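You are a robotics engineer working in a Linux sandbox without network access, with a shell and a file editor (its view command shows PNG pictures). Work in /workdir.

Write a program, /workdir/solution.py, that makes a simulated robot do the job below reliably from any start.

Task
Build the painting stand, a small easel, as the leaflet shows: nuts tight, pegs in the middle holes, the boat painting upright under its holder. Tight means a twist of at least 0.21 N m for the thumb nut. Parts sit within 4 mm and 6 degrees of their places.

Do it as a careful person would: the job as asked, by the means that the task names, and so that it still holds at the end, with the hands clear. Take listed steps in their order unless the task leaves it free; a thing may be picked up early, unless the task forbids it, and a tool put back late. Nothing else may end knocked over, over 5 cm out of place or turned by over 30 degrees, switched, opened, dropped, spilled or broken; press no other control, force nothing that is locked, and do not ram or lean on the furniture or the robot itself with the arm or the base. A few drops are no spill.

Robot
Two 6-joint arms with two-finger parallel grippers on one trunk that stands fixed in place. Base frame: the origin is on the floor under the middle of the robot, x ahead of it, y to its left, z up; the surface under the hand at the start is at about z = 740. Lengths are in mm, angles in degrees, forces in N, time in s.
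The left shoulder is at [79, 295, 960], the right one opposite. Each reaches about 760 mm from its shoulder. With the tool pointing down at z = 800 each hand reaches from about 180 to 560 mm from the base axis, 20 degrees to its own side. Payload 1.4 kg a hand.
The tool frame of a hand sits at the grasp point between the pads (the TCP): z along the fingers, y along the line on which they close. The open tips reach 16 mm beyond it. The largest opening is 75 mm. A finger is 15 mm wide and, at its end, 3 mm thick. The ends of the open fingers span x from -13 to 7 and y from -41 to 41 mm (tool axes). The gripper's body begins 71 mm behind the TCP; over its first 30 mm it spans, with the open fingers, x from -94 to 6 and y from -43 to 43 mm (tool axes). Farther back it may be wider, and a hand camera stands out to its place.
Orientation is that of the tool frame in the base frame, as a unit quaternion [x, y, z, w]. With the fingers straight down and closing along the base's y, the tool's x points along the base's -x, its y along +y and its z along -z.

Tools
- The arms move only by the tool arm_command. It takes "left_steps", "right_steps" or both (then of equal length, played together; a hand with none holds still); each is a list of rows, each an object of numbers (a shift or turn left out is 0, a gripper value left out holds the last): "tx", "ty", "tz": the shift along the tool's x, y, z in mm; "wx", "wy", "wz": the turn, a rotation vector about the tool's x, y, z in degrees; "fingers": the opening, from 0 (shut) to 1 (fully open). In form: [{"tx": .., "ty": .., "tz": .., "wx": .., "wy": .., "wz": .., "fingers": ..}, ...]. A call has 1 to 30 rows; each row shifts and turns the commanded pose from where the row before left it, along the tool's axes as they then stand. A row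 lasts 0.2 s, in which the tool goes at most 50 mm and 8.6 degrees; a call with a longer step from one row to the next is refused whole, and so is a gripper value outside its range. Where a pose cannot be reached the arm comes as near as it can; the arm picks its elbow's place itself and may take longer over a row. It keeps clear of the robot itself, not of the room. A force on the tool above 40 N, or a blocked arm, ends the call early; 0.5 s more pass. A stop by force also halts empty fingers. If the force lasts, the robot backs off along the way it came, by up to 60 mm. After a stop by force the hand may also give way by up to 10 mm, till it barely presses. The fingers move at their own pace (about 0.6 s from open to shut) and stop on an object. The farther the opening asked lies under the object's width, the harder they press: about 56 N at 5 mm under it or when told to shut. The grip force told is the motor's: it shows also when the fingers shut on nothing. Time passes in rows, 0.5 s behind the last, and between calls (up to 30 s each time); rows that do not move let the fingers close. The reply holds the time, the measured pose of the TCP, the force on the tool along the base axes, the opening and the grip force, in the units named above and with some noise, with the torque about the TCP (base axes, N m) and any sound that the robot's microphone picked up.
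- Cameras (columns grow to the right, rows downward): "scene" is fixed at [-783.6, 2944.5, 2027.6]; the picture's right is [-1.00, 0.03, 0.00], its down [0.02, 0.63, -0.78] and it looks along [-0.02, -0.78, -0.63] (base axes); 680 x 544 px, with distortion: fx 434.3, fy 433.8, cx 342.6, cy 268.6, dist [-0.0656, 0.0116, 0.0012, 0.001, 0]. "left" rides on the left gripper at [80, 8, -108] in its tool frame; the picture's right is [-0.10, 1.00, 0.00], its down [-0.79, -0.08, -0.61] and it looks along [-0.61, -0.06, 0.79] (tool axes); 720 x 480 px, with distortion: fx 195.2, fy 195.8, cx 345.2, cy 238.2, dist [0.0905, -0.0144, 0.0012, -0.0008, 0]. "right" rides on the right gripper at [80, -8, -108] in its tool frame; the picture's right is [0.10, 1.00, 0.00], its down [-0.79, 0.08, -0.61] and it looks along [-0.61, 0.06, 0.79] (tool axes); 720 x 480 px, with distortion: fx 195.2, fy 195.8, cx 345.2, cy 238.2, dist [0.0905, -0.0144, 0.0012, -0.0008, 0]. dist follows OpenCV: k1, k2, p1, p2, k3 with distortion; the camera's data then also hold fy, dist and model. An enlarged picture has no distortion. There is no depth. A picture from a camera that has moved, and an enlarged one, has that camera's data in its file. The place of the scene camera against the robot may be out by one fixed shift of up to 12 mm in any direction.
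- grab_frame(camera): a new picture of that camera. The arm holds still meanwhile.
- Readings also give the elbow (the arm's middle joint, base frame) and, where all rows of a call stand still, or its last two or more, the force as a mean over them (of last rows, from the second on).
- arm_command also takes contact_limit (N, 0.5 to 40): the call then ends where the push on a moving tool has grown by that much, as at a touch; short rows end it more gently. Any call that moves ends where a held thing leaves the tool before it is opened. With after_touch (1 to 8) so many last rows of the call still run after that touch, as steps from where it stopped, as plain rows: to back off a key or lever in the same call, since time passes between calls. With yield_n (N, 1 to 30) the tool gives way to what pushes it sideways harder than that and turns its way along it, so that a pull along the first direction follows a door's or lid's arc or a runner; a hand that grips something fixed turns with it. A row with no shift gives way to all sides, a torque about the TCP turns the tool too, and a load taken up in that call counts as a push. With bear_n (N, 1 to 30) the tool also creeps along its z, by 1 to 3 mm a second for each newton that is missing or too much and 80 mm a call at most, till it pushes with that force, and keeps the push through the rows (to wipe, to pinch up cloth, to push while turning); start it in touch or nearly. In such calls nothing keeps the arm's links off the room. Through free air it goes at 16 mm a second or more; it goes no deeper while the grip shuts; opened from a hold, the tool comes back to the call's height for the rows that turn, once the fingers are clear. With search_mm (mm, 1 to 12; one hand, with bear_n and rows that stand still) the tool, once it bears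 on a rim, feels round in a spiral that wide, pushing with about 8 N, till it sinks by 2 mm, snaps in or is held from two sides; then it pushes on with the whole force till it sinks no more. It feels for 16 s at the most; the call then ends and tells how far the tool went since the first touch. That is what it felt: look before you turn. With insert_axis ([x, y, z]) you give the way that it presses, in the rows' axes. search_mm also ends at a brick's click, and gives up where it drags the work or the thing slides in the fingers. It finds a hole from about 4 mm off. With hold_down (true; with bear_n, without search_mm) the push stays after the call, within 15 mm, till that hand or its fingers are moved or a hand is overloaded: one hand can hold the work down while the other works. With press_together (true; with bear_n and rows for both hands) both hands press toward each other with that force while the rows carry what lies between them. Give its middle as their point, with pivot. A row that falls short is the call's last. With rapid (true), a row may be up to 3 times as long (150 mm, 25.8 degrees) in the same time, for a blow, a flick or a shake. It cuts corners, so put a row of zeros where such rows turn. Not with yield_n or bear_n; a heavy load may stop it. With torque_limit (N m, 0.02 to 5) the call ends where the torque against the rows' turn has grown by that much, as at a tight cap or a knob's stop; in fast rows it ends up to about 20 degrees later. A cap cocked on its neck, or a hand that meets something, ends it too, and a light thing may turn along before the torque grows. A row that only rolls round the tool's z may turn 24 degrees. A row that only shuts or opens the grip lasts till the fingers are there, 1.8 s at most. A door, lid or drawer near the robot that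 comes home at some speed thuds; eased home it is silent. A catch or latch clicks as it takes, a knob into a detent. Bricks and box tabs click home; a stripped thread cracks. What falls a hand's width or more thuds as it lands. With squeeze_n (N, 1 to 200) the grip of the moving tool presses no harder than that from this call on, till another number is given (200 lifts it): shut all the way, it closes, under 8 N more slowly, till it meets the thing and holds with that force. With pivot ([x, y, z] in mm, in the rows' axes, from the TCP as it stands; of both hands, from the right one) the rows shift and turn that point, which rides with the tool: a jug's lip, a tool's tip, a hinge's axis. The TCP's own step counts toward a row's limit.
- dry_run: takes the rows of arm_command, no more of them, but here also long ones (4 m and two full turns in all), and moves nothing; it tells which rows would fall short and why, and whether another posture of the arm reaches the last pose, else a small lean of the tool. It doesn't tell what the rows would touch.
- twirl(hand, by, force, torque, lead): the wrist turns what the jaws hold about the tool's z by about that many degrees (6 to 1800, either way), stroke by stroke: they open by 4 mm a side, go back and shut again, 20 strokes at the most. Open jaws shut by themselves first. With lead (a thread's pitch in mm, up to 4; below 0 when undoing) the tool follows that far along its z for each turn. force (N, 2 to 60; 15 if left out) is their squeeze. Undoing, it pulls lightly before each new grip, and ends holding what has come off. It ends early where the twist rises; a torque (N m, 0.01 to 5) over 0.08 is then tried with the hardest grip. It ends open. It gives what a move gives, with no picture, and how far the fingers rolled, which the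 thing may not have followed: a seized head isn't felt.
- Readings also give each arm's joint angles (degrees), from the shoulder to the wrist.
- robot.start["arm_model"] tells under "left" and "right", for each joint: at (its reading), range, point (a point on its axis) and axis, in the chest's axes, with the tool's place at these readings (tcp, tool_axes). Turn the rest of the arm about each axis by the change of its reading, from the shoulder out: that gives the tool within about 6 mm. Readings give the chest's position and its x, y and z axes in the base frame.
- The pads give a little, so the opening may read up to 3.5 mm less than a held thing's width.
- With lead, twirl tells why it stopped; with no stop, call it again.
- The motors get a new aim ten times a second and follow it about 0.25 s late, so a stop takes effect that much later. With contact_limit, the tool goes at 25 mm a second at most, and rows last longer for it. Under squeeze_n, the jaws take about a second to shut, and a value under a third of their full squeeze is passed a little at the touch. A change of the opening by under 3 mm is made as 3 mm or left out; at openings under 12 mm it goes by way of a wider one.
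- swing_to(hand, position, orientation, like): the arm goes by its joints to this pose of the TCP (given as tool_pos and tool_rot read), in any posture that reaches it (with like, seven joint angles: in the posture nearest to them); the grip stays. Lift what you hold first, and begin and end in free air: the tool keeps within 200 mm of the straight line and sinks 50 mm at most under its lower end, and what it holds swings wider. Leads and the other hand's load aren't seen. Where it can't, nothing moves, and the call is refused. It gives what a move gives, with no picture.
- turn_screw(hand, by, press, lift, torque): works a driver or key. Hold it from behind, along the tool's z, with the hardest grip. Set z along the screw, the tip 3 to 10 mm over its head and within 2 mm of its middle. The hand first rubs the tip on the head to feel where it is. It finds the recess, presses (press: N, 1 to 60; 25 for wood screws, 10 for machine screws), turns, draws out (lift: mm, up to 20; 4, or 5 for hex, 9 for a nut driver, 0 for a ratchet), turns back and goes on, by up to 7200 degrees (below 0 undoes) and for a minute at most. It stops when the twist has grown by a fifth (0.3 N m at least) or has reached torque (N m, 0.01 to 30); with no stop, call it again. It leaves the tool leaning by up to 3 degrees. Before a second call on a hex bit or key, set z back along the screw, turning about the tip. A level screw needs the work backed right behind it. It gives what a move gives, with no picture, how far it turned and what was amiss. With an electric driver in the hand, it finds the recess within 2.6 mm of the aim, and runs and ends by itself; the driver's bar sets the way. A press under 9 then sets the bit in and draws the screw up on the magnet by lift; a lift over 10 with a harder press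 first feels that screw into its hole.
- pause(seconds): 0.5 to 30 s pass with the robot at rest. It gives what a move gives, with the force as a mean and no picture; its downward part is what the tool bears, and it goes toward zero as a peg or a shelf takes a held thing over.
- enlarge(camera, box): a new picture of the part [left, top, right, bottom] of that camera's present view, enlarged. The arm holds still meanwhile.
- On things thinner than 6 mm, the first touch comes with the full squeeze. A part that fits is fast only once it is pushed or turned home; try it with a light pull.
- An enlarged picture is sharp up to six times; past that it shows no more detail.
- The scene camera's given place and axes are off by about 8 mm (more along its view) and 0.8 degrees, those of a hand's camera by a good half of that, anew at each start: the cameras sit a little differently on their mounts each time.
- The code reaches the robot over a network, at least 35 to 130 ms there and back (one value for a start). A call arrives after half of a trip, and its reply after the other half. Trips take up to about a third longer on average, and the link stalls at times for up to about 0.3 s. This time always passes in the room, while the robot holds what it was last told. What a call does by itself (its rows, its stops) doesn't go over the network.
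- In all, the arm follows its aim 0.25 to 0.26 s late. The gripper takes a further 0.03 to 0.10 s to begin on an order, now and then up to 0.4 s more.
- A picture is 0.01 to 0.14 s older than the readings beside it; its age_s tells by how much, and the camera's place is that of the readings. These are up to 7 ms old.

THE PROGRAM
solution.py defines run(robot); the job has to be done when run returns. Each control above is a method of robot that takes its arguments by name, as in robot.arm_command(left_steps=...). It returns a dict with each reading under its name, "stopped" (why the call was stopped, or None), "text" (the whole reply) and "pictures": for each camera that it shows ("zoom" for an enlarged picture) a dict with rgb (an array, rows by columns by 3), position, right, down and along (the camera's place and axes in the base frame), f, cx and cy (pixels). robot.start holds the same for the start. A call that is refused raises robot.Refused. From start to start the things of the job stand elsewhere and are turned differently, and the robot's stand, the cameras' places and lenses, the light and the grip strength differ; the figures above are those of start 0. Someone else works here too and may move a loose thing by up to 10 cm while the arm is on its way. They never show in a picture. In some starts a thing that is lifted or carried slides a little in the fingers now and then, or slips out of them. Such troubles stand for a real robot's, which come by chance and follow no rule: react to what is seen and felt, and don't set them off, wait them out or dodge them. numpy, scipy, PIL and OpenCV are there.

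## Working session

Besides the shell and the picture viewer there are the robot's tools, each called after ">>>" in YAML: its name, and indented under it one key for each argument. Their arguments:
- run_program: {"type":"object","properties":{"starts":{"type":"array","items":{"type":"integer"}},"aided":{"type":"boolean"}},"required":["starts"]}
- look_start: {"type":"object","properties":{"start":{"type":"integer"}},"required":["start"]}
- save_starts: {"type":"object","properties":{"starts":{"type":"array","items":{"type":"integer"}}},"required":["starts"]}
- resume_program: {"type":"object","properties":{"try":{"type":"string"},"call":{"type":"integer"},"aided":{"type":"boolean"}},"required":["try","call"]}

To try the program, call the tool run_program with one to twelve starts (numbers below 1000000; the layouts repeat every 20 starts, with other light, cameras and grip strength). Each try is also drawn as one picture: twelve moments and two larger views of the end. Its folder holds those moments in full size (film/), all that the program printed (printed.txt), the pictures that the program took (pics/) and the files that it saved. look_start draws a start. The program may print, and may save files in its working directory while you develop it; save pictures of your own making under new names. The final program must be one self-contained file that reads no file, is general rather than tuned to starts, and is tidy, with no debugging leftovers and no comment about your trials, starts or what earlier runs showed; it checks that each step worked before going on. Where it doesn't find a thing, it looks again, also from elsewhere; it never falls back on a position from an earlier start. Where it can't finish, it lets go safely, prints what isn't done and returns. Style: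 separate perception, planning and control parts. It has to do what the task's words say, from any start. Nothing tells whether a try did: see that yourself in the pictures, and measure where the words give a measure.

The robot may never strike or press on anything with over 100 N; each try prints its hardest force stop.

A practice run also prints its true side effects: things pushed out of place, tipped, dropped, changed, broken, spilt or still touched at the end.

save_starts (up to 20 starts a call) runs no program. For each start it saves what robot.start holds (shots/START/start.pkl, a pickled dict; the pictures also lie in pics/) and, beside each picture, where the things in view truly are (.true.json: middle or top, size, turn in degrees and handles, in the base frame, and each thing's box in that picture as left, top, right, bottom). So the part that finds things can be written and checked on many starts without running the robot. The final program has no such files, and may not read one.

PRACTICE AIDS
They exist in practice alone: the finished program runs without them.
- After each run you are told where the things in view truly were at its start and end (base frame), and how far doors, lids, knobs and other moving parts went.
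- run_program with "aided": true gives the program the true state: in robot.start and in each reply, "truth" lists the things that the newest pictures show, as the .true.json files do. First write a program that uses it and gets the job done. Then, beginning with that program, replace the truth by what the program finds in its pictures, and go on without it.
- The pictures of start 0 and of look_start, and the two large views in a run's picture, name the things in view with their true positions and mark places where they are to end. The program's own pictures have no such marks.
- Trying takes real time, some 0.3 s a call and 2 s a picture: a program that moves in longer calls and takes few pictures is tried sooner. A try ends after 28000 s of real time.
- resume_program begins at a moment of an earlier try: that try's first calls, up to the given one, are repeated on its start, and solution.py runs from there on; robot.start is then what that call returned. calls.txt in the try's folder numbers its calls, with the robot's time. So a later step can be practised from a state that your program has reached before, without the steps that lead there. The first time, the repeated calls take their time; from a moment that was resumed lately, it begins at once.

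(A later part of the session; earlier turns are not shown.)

```bash
cd /workdir; cat src/80_skills.py
```

```text
# =============================================================================
# Control: looking, taking and laying down
# =============================================================================

FINGER_BOX, WIDE_BOX = (200, 170, 490, 330), (130, 0, 570, 290)
SURVEY = [PARKED, ((420, 380, 1050), 0, 27), ((400, 130, 1050), -12, 25), ((290, 110, 1015), -22, 14), ((260, 170, 1000), -8, -2)]
PATCHES = [np.array((x, y)) for x in (270, 460, 640) for y in range(-480, 481, 240)]


class Worker:
    """Both hands, with what they know of the table."""

    def __init__(self, robot):
        self.robot = robot
        at_rest = robot.pause(seconds=1.0)
        self.hands = [Hand(robot, name, at_rest) for name in SIDE]
        self.hands[0].other, self.hands[1].other = self.hands[::-1]
        self.scene = Scene(self.hands)
        self.rng = np.random.default_rng(0)

    def space(self, hand):
        return Space(hand, self.scene.obstacles(but=(hand.load,)), load_points(hand))

    def go(self, hand, q, opening=None):
        """Bring a hand to a posture round all that is known; the other one makes way if it has to.
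        The fingers open before they set out, unless they are hemmed in there."""
        if opening is not None and opening > hand.width + 3 and self.space(hand).room(hand.q, opening)[0] > MARGIN / 2:
            hand.grip(opening)
        q, narrow = reachable(q), min(hand.width, WIDEST if opening is None else opening)
        if Space(hand, []).room(q, narrow)[0] < MARGIN and hand.other.load is None:
            self.park(hand.other)
        path = self.space(hand).path(hand.q, q, narrow, self.rng)
        if path is None:
            raise Trouble(f"the {hand.name} hand has no free way")
        if hand.travel(path, opening if opening == narrow else None):
            raise Trouble(f"the {hand.name} hand met something on its way")
        if opening is not None and opening > narrow:
            hand.grip(opening)

    def park(self, hand):
        q = stance(hand, *PARKED)
        if np.abs(q - hand.q).max() > 3:
            path = self.space(hand).path(hand.q, q, hand.width, self.rng)
            if path is None or hand.travel(path):
                raise Trouble(f"the {hand.name} hand cannot get clear")

    def survey(self):
        """Look the table over from well above it; find the kit and learn the arms' errors."""
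        for hand in self.hands:
            self.scene.see_fingers(hand.picture(FINGER_BOX))
        for hand in sorted(self.hands, key=lambda hand: -abs(hand.tool()[1, 3])):
            hand.travel([stance(hand, *PARKED)])
        shots = []
        for aside in ((0, 0, 0), (-30, 50, 0), (10, -50, 0)):
            for hand in self.hands:
                for position, yaw, pitch in SURVEY:
                    hand.travel([stance(hand, np.add(position, aside), yaw, pitch)])
                    shots.append(hand.picture(WIDE_BOX))
                hand.travel([stance(hand, *PARKED)])
            if self.scene.find_base(shots):
                return self.scene.find_rest(shots)
        raise Trouble("the base is not to be seen")

    def view(self, hand, points, **wishes):
        """Go where the hand's camera sees these points, and take a picture."""
        blinds = [*self.scene.bodies(), (TRUNK, hand.stand())] + [(shape, hand.other.tool()) for shape in gripper(round(hand.other.width))]
        space = self.space(hand)
        for q in space.viewpoints(points, blinds=blinds, **wishes)[:4]:
            path = space.path(hand.q, q, hand.width, self.rng)
            if path is not None:
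                if hand.travel(path):
                    raise Trouble(f"the {hand.name} hand met something on its way")
                return hand.picture_of(points, 35)
        return None

    def search(self, thing):
        """Look for a lost thing from new viewpoints: where it was last, and then all over the table."""
        last, shots = thing.middle[:2], []
        for spot in [last, last, *sorted(PATCHES, key=lambda spot: np.linalg.norm(spot - last))]:
            hand, middle = self.hands[int(spot[1] < 0)], np.r_[spot, TABLE + 5]
            self.park(hand.other)
            shot = self.view(hand, middle + ring(70 + thing.shape.size.max() / 3, 8), distance=290 + 0.7 * thing.height,
                             unlike=[unit(shot.pose[:3, 3] - middle) for shot in shots[-1:]])
            if shot:
                shot.blinds = [(tall.shape, tall.pose) for tall in self.scene.things if tall.height]
                shots.append(shot)
                if len(shots) > 1 and self.scene.find_lost(thing, shots):
                    return
        raise Trouble(f"the {thing.kind.name} is not to be found")

    def inspect(self, thing):
        """Look at a tall thing from the front, and search for it if it does not show."""
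        hand = self.hands[int(thing.middle[1] < 0)]
        self.park(hand.other)
        self.scene.loosen(thing, on_table(thing.pose, 4, 2))
        shot = self.view(hand, thing.corners[::len(thing.corners) // 30 + 1], toward=thing.pose[:3, :3] @ (0, -0.7, 1),
                         distance=130 + thing.shape.size.max())
        if shot and not self.scene.sight(shot, thing):
            self.scene.lose(thing)
            self.search(thing)

    def confirm(self, hand, thing):
        """Make sure that a thing lies on the table where it is believed to, unless the robot itself
        hides it. One that has just been found unmoved may show but faintly, as in the hand's shadow."""
        shot, trusted, thing.unmoved = hand.picture_of(thing.corners), thing.unmoved, False
        if len(Outline(shot, thing.shape, thing.pose, shot.robot).pixels) < 30:
            return
        self.scene.loosen(thing, doubt((2.5, 2.5, 1), (0.3, 0.3, 2), inv(thing.pose) @ shift(*thing.middle)))
        shows = self.scene.sight(shot, thing, least=0.25 if trusted else 0.4)
        if not (trusted or shows and self.scene.lies_there(shot, thing)):
            self.scene.lose(thing)
            raise Trouble(f"the {thing.kind.name} is not where it was")

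    def seize(self, move):
        """Go in from just before a thing, and shut the fingers on it."""
        hand, thing = move.hand, move.thing
        tool = thing.pose @ move.pick
        hand.pinch(tool, 200)
        if not -5 < hand.width - move.width < 3:
            thing.missed.append((move.width, tool[:3, 2]))
            hand.grip(move.opening)
            hand.withdraw()
            raise Trouble(f"the grip on the {thing.kind.name} is amiss")
        slid = (inv(tool) @ hand.tool())[:3, 3] * (1, 0, 1)
        hold = inv(move.tool @ shift(*slid))
        self.scene.put(thing, hold, doubt((1.2, 0.4, 1.2), (1, 2, 1), inv(hold) @ shift(*PAD)), hand)
        hand.load, hand.span, hand.slipped = thing, hand.width, False

    def come_up(self, move):
        """Bring the open fingers before a thing, and see that it is there."""
        self.park(move.hand.other)
        self.go(move.hand, move.hand.solve(backed(move.thing.pose @ move.pick, 45)), move.opening)
        self.confirm(move.hand, move.thing)

    def take(self, move):
        hand = move.hand
        self.come_up(move)
        self.seize(move)
        hand.line(raised(hand.tool(), 45), roughly=True)
        self.check_hold(hand)

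    def check_hold(self, hand):
        """Make sure that the load is still held, and see how it sits in the fingers."""
        thing = hand.load
        if not hand.holds:
            raise Slipped(f"the {thing.kind.name} has slipped out of the fingers")
        self.scene.loosen(thing, in_fingers(thing, 2.5, 3))
        return self.scene.sight(hand.picture_of(thing.corners), thing)

    def release(self, hand, wider=11):
        """Open the fingers; the load stays where it is believed to be."""
        thing = hand.load
        self.scene.put(thing, thing.pose, doubt(2.5, 2.5, shift(*thing.shape.middle)))
        hand.load = None
        hand.grip(min(hand.span + wider, WIDEST))

    def lay_down(self, hand, pose, above=0):
        """Set the load down at a pose on the table, or let it go so far above that."""
        thing = hand.load
        self.go(hand, hand.solve(raised(pose, 40) @ inv(thing.place.pose)))
        self.check_hold(hand)
        tool = raised(pose, above) @ inv(thing.place.pose)
        hand.glide(tool, [PAD], Z, (15, 6), tries=0)
        hand.line(raised(tool, -2), 4)
        hand.relax()
        self.release(hand, 16 + thing.berth)
        hand.withdraw()
        self.scene.put(thing, pose, on_table(pose, 3, 3))
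        self.confirm(hand, thing)

    def pass_on(self, move):
        """Hold the load out, and let the other hand take it over. Returns that hand's move."""
        giver, taker, thing = move.hand, move.hand.other, move.thing
        self.go(giver, giver.solve(move.pose @ inv(thing.place.pose)))
        self.check_hold(giver)
        self.go(taker, taker.solve(backed(thing.pose @ move.then.pick, 45)), move.then.opening)
        for mm in (45, 25):
            taker.line(backed(thing.pose @ move.then.pick, mm))
            self.scene.sight(taker.picture_of(thing.corners), thing)
        self.seize(move.then)
        giver.load = None
        giver.grip(move.opening)
        giver.withdraw()
        self.park(giver)
        self.check_hold(taker)
        return move.then

    def put_away(self, hand):
        """Lay the load down on any free spot, whichever way up the grasp allows, as low as the fingers can go."""
        thing = hand.load
        space = Space(hand, self.scene.bodies(but=(thing,)), later=True)
        for above, rest in itertools.product((0, 5, 10, 18), thing.kind.rests[thing.kind.raised:]):
            poses = [pose @ same for pose, _ in stops_for(self.scene, thing, rest) for same in thing.kind.alike]
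            (merit,), (best,) = Goal(shift(z=above) @ np.reshape(poses, (-1, 4, 4))).merit(space, inv(thing.place.pose)[None], [hand.span])
            if np.isfinite(merit):
                return self.lay_down(hand, poses[best], above)
        raise Trouble(f"there is no spot for the {thing.kind.name}")

    def clear_away(self, thing, site):
        """Lay a thing down on a handy spot off the building site. Returns whether there is a grasp for that."""
        move = move_aside(self.scene, self.hands, thing, site)
        if np.isfinite(move.merit):
            self.take(move)
            self.lay_down(move.hand, move.pose)
        return np.isfinite(move.merit)

    def drag(self, thing):
        """Draw a thing along the table to where it is easier to take, and find it again."""
        plan = drags(self.scene, self.hands, thing)
        if plan is None:
            raise Trouble(f"no grasp brings the {thing.kind.name} to its place")
        move, way = plan
        hand = move.hand
        self.come_up(move)
        hand.pinch(thing.pose @ move.pick, 12)
        hand.glide(shift(*way) @ thing.pose @ move.pick, [PAD], -unit(way), (45, 30, 15, 0), tries=0)
        hand.grip(move.opening)
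        hand.withdraw()
        self.scene.put(thing, shift(*way) @ thing.pose, doubt(0, 0))
        self.scene.lose(thing)
        self.search(thing)

    def fetch(self, things, goal):
        """Take one of these things so that it can be brought to the goal. If need be,
        it is first drawn nearer or laid down once more. Returns the move that is under way."""
        for _ in range(6):
            if things[0].kind.name == "painting":
                self.inspect(things[0])
            move = next_move(self.scene, self.hands, things, goal, self.rng)
            if np.isfinite(move.merit):
                self.take(move)
                if move.last:
                    return move
                if move.then:
                    move = self.pass_on(move)
                self.lay_down(move.hand, move.pose)
                things = [move.thing]
            else:
                self.drag(min(things, key=lambda thing: thing.middle[0]))
        raise Trouble(f"no grasp brings the {things[0].kind.name} to its place")

    def stand_back(self):
        """Empty the hands and bring them clear."""
        for hand in self.hands:
            hand.relax()
            hand.bound = ()
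            if hand.holds:
                self.put_away(hand)
            elif hand.load:
                self.scene.lose(hand.load)
                hand.load = None
            self.park(hand)
```

```bash
cd /workdir; cat src/85_build.py src/90_job.py
```

```text
# =============================================================================
# Control: fitting the parts to the easel
# =============================================================================

SEATED = 2.5                                      # mm that a part may seem to be out and still be home
SNUG, TIGHT = 0.17, 0.29                          # N m beyond the twist of a free nut


class Builder(Worker):
    def __init__(self, robot):
        super().__init__(robot)
        self.site = None                          # where the base has been set up
        self.move = None                          # the one that last brought a part to the easel
        self.threaded = False                     # whether that is a nut that has caught its thread
        self.shots = []                           # the views from which a part was last watched
        self.failures = []                        # (seat, hand) for each part that would not go in

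    @property
    def easel(self):
        return self.scene.named("base")[0]

    def way(self, seat):
        return self.easel.pose[:3, :3] @ seat.way

    def tool_at(self, hand, pose):
        """The tool's pose that has the load at this pose on the easel."""
        return self.easel.pose @ pose @ inv(hand.load.place.pose)

    def offsets(self, thing, seat, home):
        """Where each of a part's tips is from home, in the easel's axes."""
        return apply(inv(self.easel.pose) @ thing.pose @ inv(home), seat.tips) - seat.tips

    def offset(self, thing, seat, home):
        return self.offsets(thing, seat, home).mean(0)

    def level(self, thing, seat, home):
        """Whether all tips of a part are down alike."""
        return np.ptp(self.offsets(thing, seat, home) @ seat.way) < 4.5

    def out(self, thing, seat, home):
        """How far a part is still out of its seat."""
        return self.offset(thing, seat, home) @ seat.way

    def joint(self, thing, seat, out):
        """Points of a part and of the easel near where they meet when it is this far out.
        Both may have given way there since they were last seen."""
        spots = apply(self.easel.pose @ seat.out(out), seat.tips)
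        near = []
        for body, mm, degrees in ((self.easel, 1.8, 0.4), (thing, 0.7, 0.2)):
            self.scene.loosen(body, doubt(mm, degrees, inv(body.pose) @ shift(*spots.mean(0))))
            points = apply(body.pose, body.shape.skin)
            points = points[apart(points, 0, spots, 0) < 70]
            near.append(points[::len(points) // 25 + 1])
        return np.vstack(near)

    def glance(self, hand, thing, seat, out):
        """See a part and the easel from where the hand is. Returns whether both showed."""
        return self.scene.sight(hand.picture_of(self.joint(thing, seat, out)), self.easel, thing)

    def watch(self, hand, thing, seat, out, views):
        """See a part and the easel from several sides. Returns how many of the views showed both."""
        points, self.shots, seen = self.joint(thing, seat, out), [], 0
        toward = self.easel.pose[:3, :3] @ (self.rng.normal(0, 0.15), -1, 0.9)
        while seen < views and len(self.shots) < views + 2:
            ways = [self.way(seat), *(unit(shot.pose[:3, 3] - points.mean(0)) for shot in self.shots)]
            shot = self.view(hand, points, toward=toward, distance=max(200.0, np.ptp(seat.tips[:, 0])), unlike=ways)
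            if shot is None:
                break
            self.shots.append(shot)
            seen += self.scene.sight(shot, self.easel, thing)
        return seen

    def look_at(self, hand, thing, seat, out):
        """Find a part on the easel that the hand has let go; a loose one is best seen from the front."""
        sightings, views = self.easel.sightings, 1 + seat.loose
        seen = (not seat.loose and self.glance(hand, thing, seat, out)) or self.watch(hand.other, thing, seat, out, views)
        if seen < views and len(self.shots) > 1:
            seen += self.scene.hunt(thing, self.shots, self.rng)
        if not (seen or self.glance(hand, thing, seat, out)):
            if self.easel.sightings == sightings:
                raise Trouble("the easel is not where it was")
            self.scene.lose(thing)
            raise Trouble(f"the {thing.kind.name} does not show on the easel")

    def set_up(self):
        """Stand the base where both hands can build on it, moving parts aside that are in the way."""
        for _ in range(6):
            (site, *_), (merit, *_) = building_sites(self.scene, self.hands)
            if site_merit(self.scene, self.hands, self.easel.pose[None])[0] > merit - 3:
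                return
            blocking = [thing for thing in self.scene.things if thing is not self.easel and in_the_way(self.scene, self.hands, thing, site)]
            if not blocking:
                move = self.fetch([self.easel], Goal(site))
                return self.lay_down(move.hand, move.pose)
            if not self.clear_away(blocking[0], site):
                self.drag(blocking[0])
        raise Trouble("there is no room to build")

    def gather(self):
        """Bring nearer the small parts that the growing easel would put out of easy reach;
        the painting has to make way if it stands too close to one."""
        site, painting = self.easel.pose, self.scene.named("painting")[0]
        self.site, easel = site, [(seat.kind.shape, site @ seat.pose) for seat in SEATS.values()]
        for thing in self.scene.named("nut") + self.scene.named("holder"):
            if Router(self.scene, self.hands, thing, easel).ease() < 0.5 and not self.clear_away(thing, site):
                if np.linalg.norm((painting.middle - thing.middle)[:2]) < 160:
                    self.inspect(painting)
                    self.clear_away(painting, site)
                    self.clear_away(thing, site)

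    def line_up(self, hand, seat, home, stages):
        tool = self.tool_at(hand, home)
        hand.glide(tool, apply(inv(tool) @ self.easel.pose, seat.tips), self.way(seat), stages)

    def draw_back(self, hand, seat, home, out):
        """Pull the held part straight back till it is at least this far out."""
        mm = out - self.out(hand.load, seat, home)
        if mm > 4:
            hand.glide(hand.tool(), [PAD], self.way(seat), np.linspace(0, mm, int(mm / 15) + 5)[1:], tries=0)

    def take_aim(self, hand, seat, home, out):
        """Learn how the held part stands to the easel while it is about this far out."""
        seen = 0
        if seat.twist:
            for angle in (-seat.twist, 0):
                self.line_up(hand, seat, home @ turn(Z, angle), (out + 4,))
                seen += self.glance(hand, hand.load, seat, out)
        else:
            self.glance(hand, hand.load, seat, out)
        if not (seen or self.watch(hand.other, hand.load, seat, out, 2)):
            raise Trouble(f"the {seat.kind.name} and its place cannot be seen together")

    def loosens(self, hand, seat, home):
        """Wiggle a part that is stuck; wider and wider if it is well inside. Returns whether it went on."""
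        out = self.out(hand.load, seat, home)
        radii = (3, 5, 7) if out < seat.depths[0] - 6 else (2.5,)
        for radius in () if seat.loose or seat.twist or out < SEATED else radii:
            hand.wiggle(self.way(seat), radius)
            print('    wiggle',radius,self.offset(hand.load,seat,home)@BEAM[:3,:3],round(hand.force@self.way(seat),1)) if VERB[0] else 0  #D
            if self.out(hand.load, seat, home) < out - 2.5:
                return True
        return False

    def slide_in(self, hand, seat, home, until):
        """Push the part in by short steps, setting it straight anew at each one, till it is only
        this far out or goes no farther under the seat's force."""
        step, force, lag = 3.5, 0, hand.lag
        for _ in range(70):
            out = self.out(hand.load, seat, home)
            if out < until + 0.7:
                break
            ahead = [out - depth for depth in (*seat.depths, 0) if depth < out + 5]
            step = min(step, max(min(ahead, default=0) - 2, 3), max(out - until, 2))
            tip = apply(self.easel.pose @ seat.out(out), seat.tips.mean(0))
            hand.press(self.tool_at(hand, seat.out(out - step) @ home), lag + hand.lean(-force * self.way(seat), tip))
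            print('   ',self.offset(hand.load,seat,home)@BEAM[:3,:3],force,hand.force@self.easel.pose[:3,:3]@BEAM[:3,:3]) if VERB[0]>1 else 0  #D
            if out - self.out(hand.load, seat, home) > 0.4 * step + 0.3:
                step, force, lag = min(1.6 * step, 14), max(force - 1, 0), lag if force else hand.lag
            elif force < seat.force:
                step, force = 2, min(force + 2, seat.force)
            elif not self.loosens(hand, seat, home):
                break

    def push(self, hand, seat, home, until):
        """Slide the part in, and look how far it truly is still out."""
        thing = hand.load
        self.slide_in(hand, seat, home, until)
        hand.relax()
        self.check_hold(hand)
        out = max(self.out(thing, seat, home), seat.depths[-1] / 3)
        self.scene.loosen(self.easel, on_table(self.easel.pose, 2, 1))
        if not self.glance(hand, thing, seat, out):
            self.watch(hand.other, thing, seat, out, 1)
        return self.out(thing, seat, home)

    def insert(self, hand, seat, home):
        """Bring the held part home, by way of each place where it meets the easel.
        It is drawn back and aimed anew only as long as it has not gone in there."""
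        out, astray = self.out(hand.load, seat, home), False
        for depth, until in zip(seat.depths, [depth + 10 for depth in seat.depths[1:]] + [seat.thread - 5]):
            for attempt in range(6):
                aim = home
                if out > depth - 5 or astray or seat.loose or seat.twist:
                    self.draw_back(hand, seat, home, depth + 10)
                    self.take_aim(hand, seat, home, depth + 5)
                    aside = self.rng.normal(0, 0.3 * attempt, 3)
                    aim = shift(*aside - seat.way * (aside @ seat.way)) @ home
                    self.line_up(hand, seat, aim, (depth + 9, depth + 6, depth + 3))
                else:
                    self.watch(hand.other, hand.load, seat, min(out, depth), 2)
                out = self.push(hand, seat, aim, until)
                astray = until < 10 and np.linalg.norm(self.offset(hand.load, seat, home) - max(out, -2) * seat.way) > seat.slack
                print('  pushed',round(out,1),'astray'*int(astray))  #D
                if out > depth + 8:               # it touched sooner than it could have, so it has slid in the fingers
                    hold = inv(hand.tool()) @ shift(*(depth - out) * self.way(seat)) @ hand.load.pose
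                    self.scene.put(hand.load, hold, doubt(0, 0), hand)
                    self.scene.loosen(hand.load, in_fingers(hand.load, 5, 3))
                if not astray and out < max(until, seat.thread) + SEATED + 4 * (until > 10) + 2 * seat.loose:
                    break
            else:
                raise Trouble(f"the {seat.kind.name} will not go in")

    def settle(self, hand, seat, home):
        """Lift a loose part and set it down again till it is seen to lie level; the painting,
        which nothing guides sideways, also till it is in the middle."""
        for _ in range(3):
            self.watch(hand.other, hand.load, seat, 0, 2)
            print('  centre',(self.offsets(hand.load, seat, home)@BEAM[:3,:3]).ravel())  #D
            if not self.level(hand.load, seat, home):
                self.insert(hand, seat, home)
            elif seat.kind.name == "painting" and abs(self.offset(hand.load, seat, home)[0]) > 1:
                self.line_up(hand, seat, home, (6, 4, 2))
                self.push(hand, seat, home, -5)
            else:
                break

    def nudge(self, hand, seat, pose, mm):
        """Aim the held part this much farther out, and read the push on it at rest."""
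        hand.line(self.tool_at(hand, seat.out(self.out(hand.load, seat, pose) + mm) @ pose), rest=2, roughly=True)
        return hand.force @ self.way(seat)

    def gap_under(self, hand, seat):
        """How far the held nut is above the rail as one picture shows it, if that end of the rail may have been lifted."""
        nut, rail = hand.load, SEATS["rail"].pose
        shot, stud = hand.picture_of(self.joint(nut, seat, seat.thread)), inv(rail) @ frame(X, seat.way, seat.tips[0])
        fit = fit_part(shot, RAIL, self.easel.pose @ rail, doubt((1.5, 1.5, 4), 1.5, stud), [*shot.robot, (nut.shape, nut.pose)])
        print('   gap',round(fit.found,2),(inv(fit.pose @ stud) @ nut.pose)[:3, 3],round(self.out(nut,seat,seat.pose),1),round(hand.force@self.way(seat)))  #D
        return (inv(fit.pose @ stud) @ nut.pose)[2, 3] if fit.found > 0.2 else np.nan

    def holds_on(self, hand, seat, pose):
        """Lift the held nut a little. Returns whether its stud came along."""
        self.glance(hand, hand.load, seat, seat.thread)
        gap_before, pressed = self.gap_under(hand, seat), self.out(hand.load, seat, pose)
        for _ in range(7):
            if self.nudge(hand, seat, pose, 2.5) < -18 or self.out(hand.load, seat, pose) > pressed + 4.5:
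                break
        return self.gap_under(hand, seat) < gap_before + 2.3

    def catch_thread(self, hand, seat, home):
        """Turn the held nut while pressing it on its stud. Returns whether it then withstands a light pull."""
        for angle in range(0, seat.twist + 1, 15):
            pose = home @ turn(Z, -angle)
            push = self.nudge(hand, seat, pose, -0.3)
            for _ in range(3 if angle < seat.twist else 0):
                if push < seat.force:
                    push = self.nudge(hand, seat, pose, -1.8)
        hand.relax()
        if not self.holds_on(hand, seat, pose):
            self.line_up(hand, seat, pose, (seat.depths[0] + 6,))
            return False
        self.threaded = True
        hand.relax()
        self.slide_in(hand, seat, pose, seat.thread - 5)
        hand.relax()
        return True

    def start_nut(self, hand, seat, home):
        """Set the held nut on its stud, again and again till it has caught the thread."""
        for _ in range(5):
            if np.linalg.norm(self.offset(hand.load, seat, home) - seat.thread * seat.way) > 4:
                self.insert(hand, seat, home)
            if self.catch_thread(hand, seat, home):
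                return
        self.line_up(hand, seat, home, (seat.depths[0] + 6,))     # turned back, it is sure to be free
        raise Trouble("the nut does not catch its thread")

    def stroke(self, hand, seat):
        """The tool poses by which a hand can turn the nut at a seat."""
        space = Space(hand, self.scene.bodies(but=self.scene.named("nut")), later=True)
        return strokes(space, self.easel.pose @ seat.pose @ shift(z=1))

    def hand_over(self, move, seat):
        """Let the other hand take the place of one that can hardly turn a started nut."""
        tools = self.stroke(move.hand.other, seat)
        if len(self.stroke(move.hand, seat)) < min(len(tools), 8):
            move.hand.withdraw()
            move.hand.bound = ()
            self.park(move.hand)
            move.hand, move.pick = move.hand.other, inv(self.easel.pose @ move.pose) @ tools[0]
            self.go(move.hand, move.hand.solve(backed(tools[0], 45)), spread(move.width))

    def screw_down(self, hand, seat, nut, home):
        """Run a started nut down stroke by stroke, and tighten it."""
        self.look_at(hand, nut, seat, seat.thread)
        if np.linalg.norm(self.offset(nut, seat, home) - seat.thread / 2 * seat.way) > 8:
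            self.threaded = False
            raise Trouble("the nut has not stayed on its stud")
        self.park(hand.other)
        tools = self.stroke(hand, seat)
        if len(tools) < 6:
            raise Trouble("the nut is out of reach")
        free, open_width = [], hand.opening
        for _ in range(int(440 / len(tools))):
            self.regrip(hand, tools, open_width, 25)
            stopped = hand.play(hand.solve(tools[1:]), torque_limit=SNUG)
            if stopped and self.tighten(hand, seat, tools, open_width, np.median(free or [0.1])):
                return
            free.append(self.twist(hand, seat))
        raise Trouble("the nut does not get tight")

    def twist(self, hand, seat):
        """The torque in N m against a clockwise turn about a seat's axis."""
        lever = hand.tool()[:3, 3] - apply(self.easel.pose, seat.tips[0])
        return (hand.torque + np.cross(lever / 1000, hand.force)) @ self.way(seat)

    def regrip(self, hand, tools, open_width, squeeze):
        """Open, go back to the start of a stroke, and take hold of the nut again."""
        hand.grip(open_width)
        here = int(np.argmin([gap(hand.tool(), tool)[1] for tool in tools]))
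        if max(gap(hand.tool(), tools[here])) > 8:
            hand.line(tools[here])
        hand.play(hand.solve(tools[here::-1]))
        hand.glide(tools[0], [PAD], Z, (0,), within=1.5, tries=1)
        hand.grip(0, squeeze_n=squeeze)
        if abs(hand.width - NUT.size[0]) > 4:
            raise Trouble("the nut is not between the fingers")

    def tighten(self, hand, seat, tools, open_width, free):
        """Turn on by small steps till the twist is well over what is asked, bearing down so that
        the easel does not turn along. Returns whether it got there."""
        self.regrip(hand, tools, open_width, 200)
        lead, twists = hand.aim - hand.q + hand.lean(-7 * self.way(seat), apply(hand.tool(), PAD)), [0.0, 0.0]
        for tool in (blend(a, b, share / 3) for a, b in zip(tools[:7], tools[1:]) for share in (1, 2, 3)):
            hand.play([hand.solve(tool) + lead] * 3)
            twists.append(self.twist(hand, seat) - free)
            if np.mean(twists[-3:]) > TIGHT:
                break
        print('   twists',round(free,2),np.round(twists,2).tolist())  #D
        hand.relax()
        return np.mean(twists[-3:]) > TIGHT - 0.03

    def sits(self, hand, seat, thing, home):
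        """Look at a part that was let go. Returns whether it sits in its place."""
        self.scene.put(thing, self.easel.pose @ home, doubt(2.5, 2, shift(*thing.shape.middle)))
        self.look_at(hand, thing, seat, seat.depths[-1] / 2)
        print('result', thing.kind.name, self.offset(thing,seat,home)@BEAM[:3,:3], to_step(inv(self.easel.pose @ home) @ thing.pose)[3:])  #D
        offset, out = self.offset(thing, seat, home), self.out(thing, seat, home)
        if seat.loose:
            centred = abs(offset[0]) < 3 and abs(offset[1]) < 5 and self.level(thing, seat, home)
        else:
            centred = np.linalg.norm(offset - out * seat.way) < seat.slack
        return centred and -6 < out < 3 and gap(self.easel.pose @ home, thing.pose)[1] < 7

    def bring_home(self, move, seat):
        """Put the held part in and let it go. One that will not go in is drawn out again."""
        hand, home = move.hand, move.pose
        tools = [self.tool_at(hand, seat.out(out) @ home) for out in (*np.arange(0, seat.depths[0], 60), seat.depths[0] + 12)]
        hand.bound = hand.solve(np.array([*tools, backed(tools[0], 45)]))
        try:
            self.check_hold(hand)
            (self.start_nut if seat.twist else self.insert)(hand, seat, home)
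            if seat.loose:
                self.settle(hand, seat, home)
            move.pick = move.tool = inv(move.thing.place.pose)
        except Slipped as slip:
            print("Trouble:", slip)
        except Trouble:
            if not self.threaded:
                self.failures.append((seat, hand))
                self.draw_back(hand, seat, home, seat.depths[0] + 12)
                raise
        self.release(hand)
        if not self.threaded:
            hand.withdraw()

    def come_with_part(self, seat):
        """Come up to a seat with its part. One that was left on the easel is taken
        up again where it is, unless it needs no more pushing in."""
        move = self.move
        if move and move.thing in self.scene.things and move.thing.aloft:
            self.park(move.hand.other)
            self.scene.put(move.thing, self.easel.pose @ move.pose, doubt(0, 0))
            self.go(move.hand, move.hand.solve(backed(move.thing.pose @ move.pick, 45)), spread(move.width))
            if self.sits(move.hand, seat, move.thing, move.pose):
                self.threaded = bool(seat.twist)
            elif not self.threaded:
                self.seize(move)
        else:
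            handicaps = {hand: 5 * self.failures.count((seat, hand)) + 20 * (seat.twist and len(self.stroke(hand, seat)) < 12)
                         for hand in self.hands}
            move = self.fetch(self.scene.named(seat.kind.name), seat.goal(self.easel.pose, handicaps))
            move.pose = inv(self.easel.pose) @ move.pose @ turn(Z, seat.twist)
            self.move, self.threaded = move, False
            self.go(move.hand, move.hand.solve(self.tool_at(move.hand, shift(*seat.entry) @ move.pose)))
        return move

    def fit(self, seat):
        """Bring a part to its seat and see that it sits there; from then on it is one with the easel."""
        move = self.come_with_part(seat)
        thing, home = move.thing, seat.sag @ (seat.pose if seat.loose else move.pose)
        if move.hand.load:
            self.bring_home(move, seat)
        if self.threaded:
            self.hand_over(move, seat)
        hand = move.hand
        if self.threaded:
            try:
                self.screw_down(hand, seat, thing, home)
            finally:
                hand.grip(spread(move.width))
                hand.withdraw()
        hand.bound = ()
        if not self.sits(hand, seat, thing, home) or (seat.twist and not self.threaded):
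            raise Trouble(f"the {seat.kind.name} does not sit in its place")
        self.scene.remove(thing)
        self.easel.shape = self.easel.shape.joined(thing.shape, home)

    def press_home(self, seat):
        """Push a peg fully in again with the shut fingertips; laying the ledge on may have drawn it out."""
        plan = poke(self.scene, self.hands, self.easel.pose @ seat.sag @ seat.pose)
        if plan is None:
            return print("A peg is out of the fingertips' reach.")
        hand, tool = plan[0], inv(self.easel.pose) @ plan[1]
        self.park(hand.other)
        self.go(hand, hand.solve(self.easel.pose @ seat.out(40) @ tool), 0)
        self.scene.loosen(self.easel, on_table(self.easel.pose, 3, 1.5))
        if not self.scene.sight(hand.picture_of(apply(self.easel.pose, seat.tips), 70), self.easel):
            self.inspect(self.easel)
            self.park(hand.other)
            self.go(hand, hand.solve(self.easel.pose @ seat.out(40) @ tool))
        hand.glide(self.easel.pose @ tool, FINGER_ENDS, self.way(seat), (25, 18, 12), within=1.0, tries=3)
        hand.shove(self.easel.pose @ tool, self.way(seat), seat.force)
        print('  shoved', hand.name, ((hand.tool()[:3,3]-(self.easel.pose @ tool)[:3,3])@(self.easel.pose@BEAM)[:3,:3]), hand.tool()[:3,2])  #D
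        hand.line(self.easel.pose @ seat.out(40) @ tool)
        self.scene.loosen(self.easel, on_table(self.easel.pose, 3, 1.5))
        self.scene.sight(hand.picture_of(apply(self.easel.pose, seat.tips), 70), self.easel)

    def recover(self):
        """Empty the hands, make sure of where the easel stands, and find what is lost.
        A base that has been moved while still bare is set up anew."""
        self.stand_back()
        for easel in self.scene.named("base"):
            self.inspect(easel)
        while self.scene.lost:
            thing = self.scene.lost[0]
            try:
                self.search(thing)
            except Trouble:
                if not (self.move and thing is self.move.thing):
                    raise
                self.scene.lost.remove(thing)     # not on the table, so it is looked for on the easel once more
                self.scene.add(thing)
        if self.site is not None and self.easel.shape is BASE and np.dot(gap(self.site, self.easel.pose), (1, 3)) > 30:
            self.set_up()
            self.gather()


# =============================================================================
# The job
# =============================================================================

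def persist(builder, step, remedy, attempts):
    """Do a step, with a remedy after each trouble. Returns whether it got done."""
    for attempt in range(attempts):
        try:
            if attempt or builder.scene.lost:
                remedy()
            step()
            return True
        except (Trouble, builder.robot.Refused) as trouble:
            print("Trouble:", trouble)
    return False


def run(robot):
    builder = Builder(robot)
    steps = [("finding the parts", builder.survey), ("base", builder.set_up), ("laying the parts ready", builder.gather),
             *((name, functools.partial(builder.fit, seat)) for name, seat in SEATS.items())]
    steps[-2:-2] = [(f"{side} peg pressed home", functools.partial(builder.press_home, SEATS[f"{side} peg"])) for side in SIDES]
    while steps and persist(builder, steps[0][1], builder.recover, 10):
        steps.pop(0)
    if not persist(builder, builder.stand_back, lambda: None, 3):
        print("The hands could not be brought clear.")
    print("Not done: " + ", ".join(name for name, _ in steps) if steps else "The stand is built.")
```

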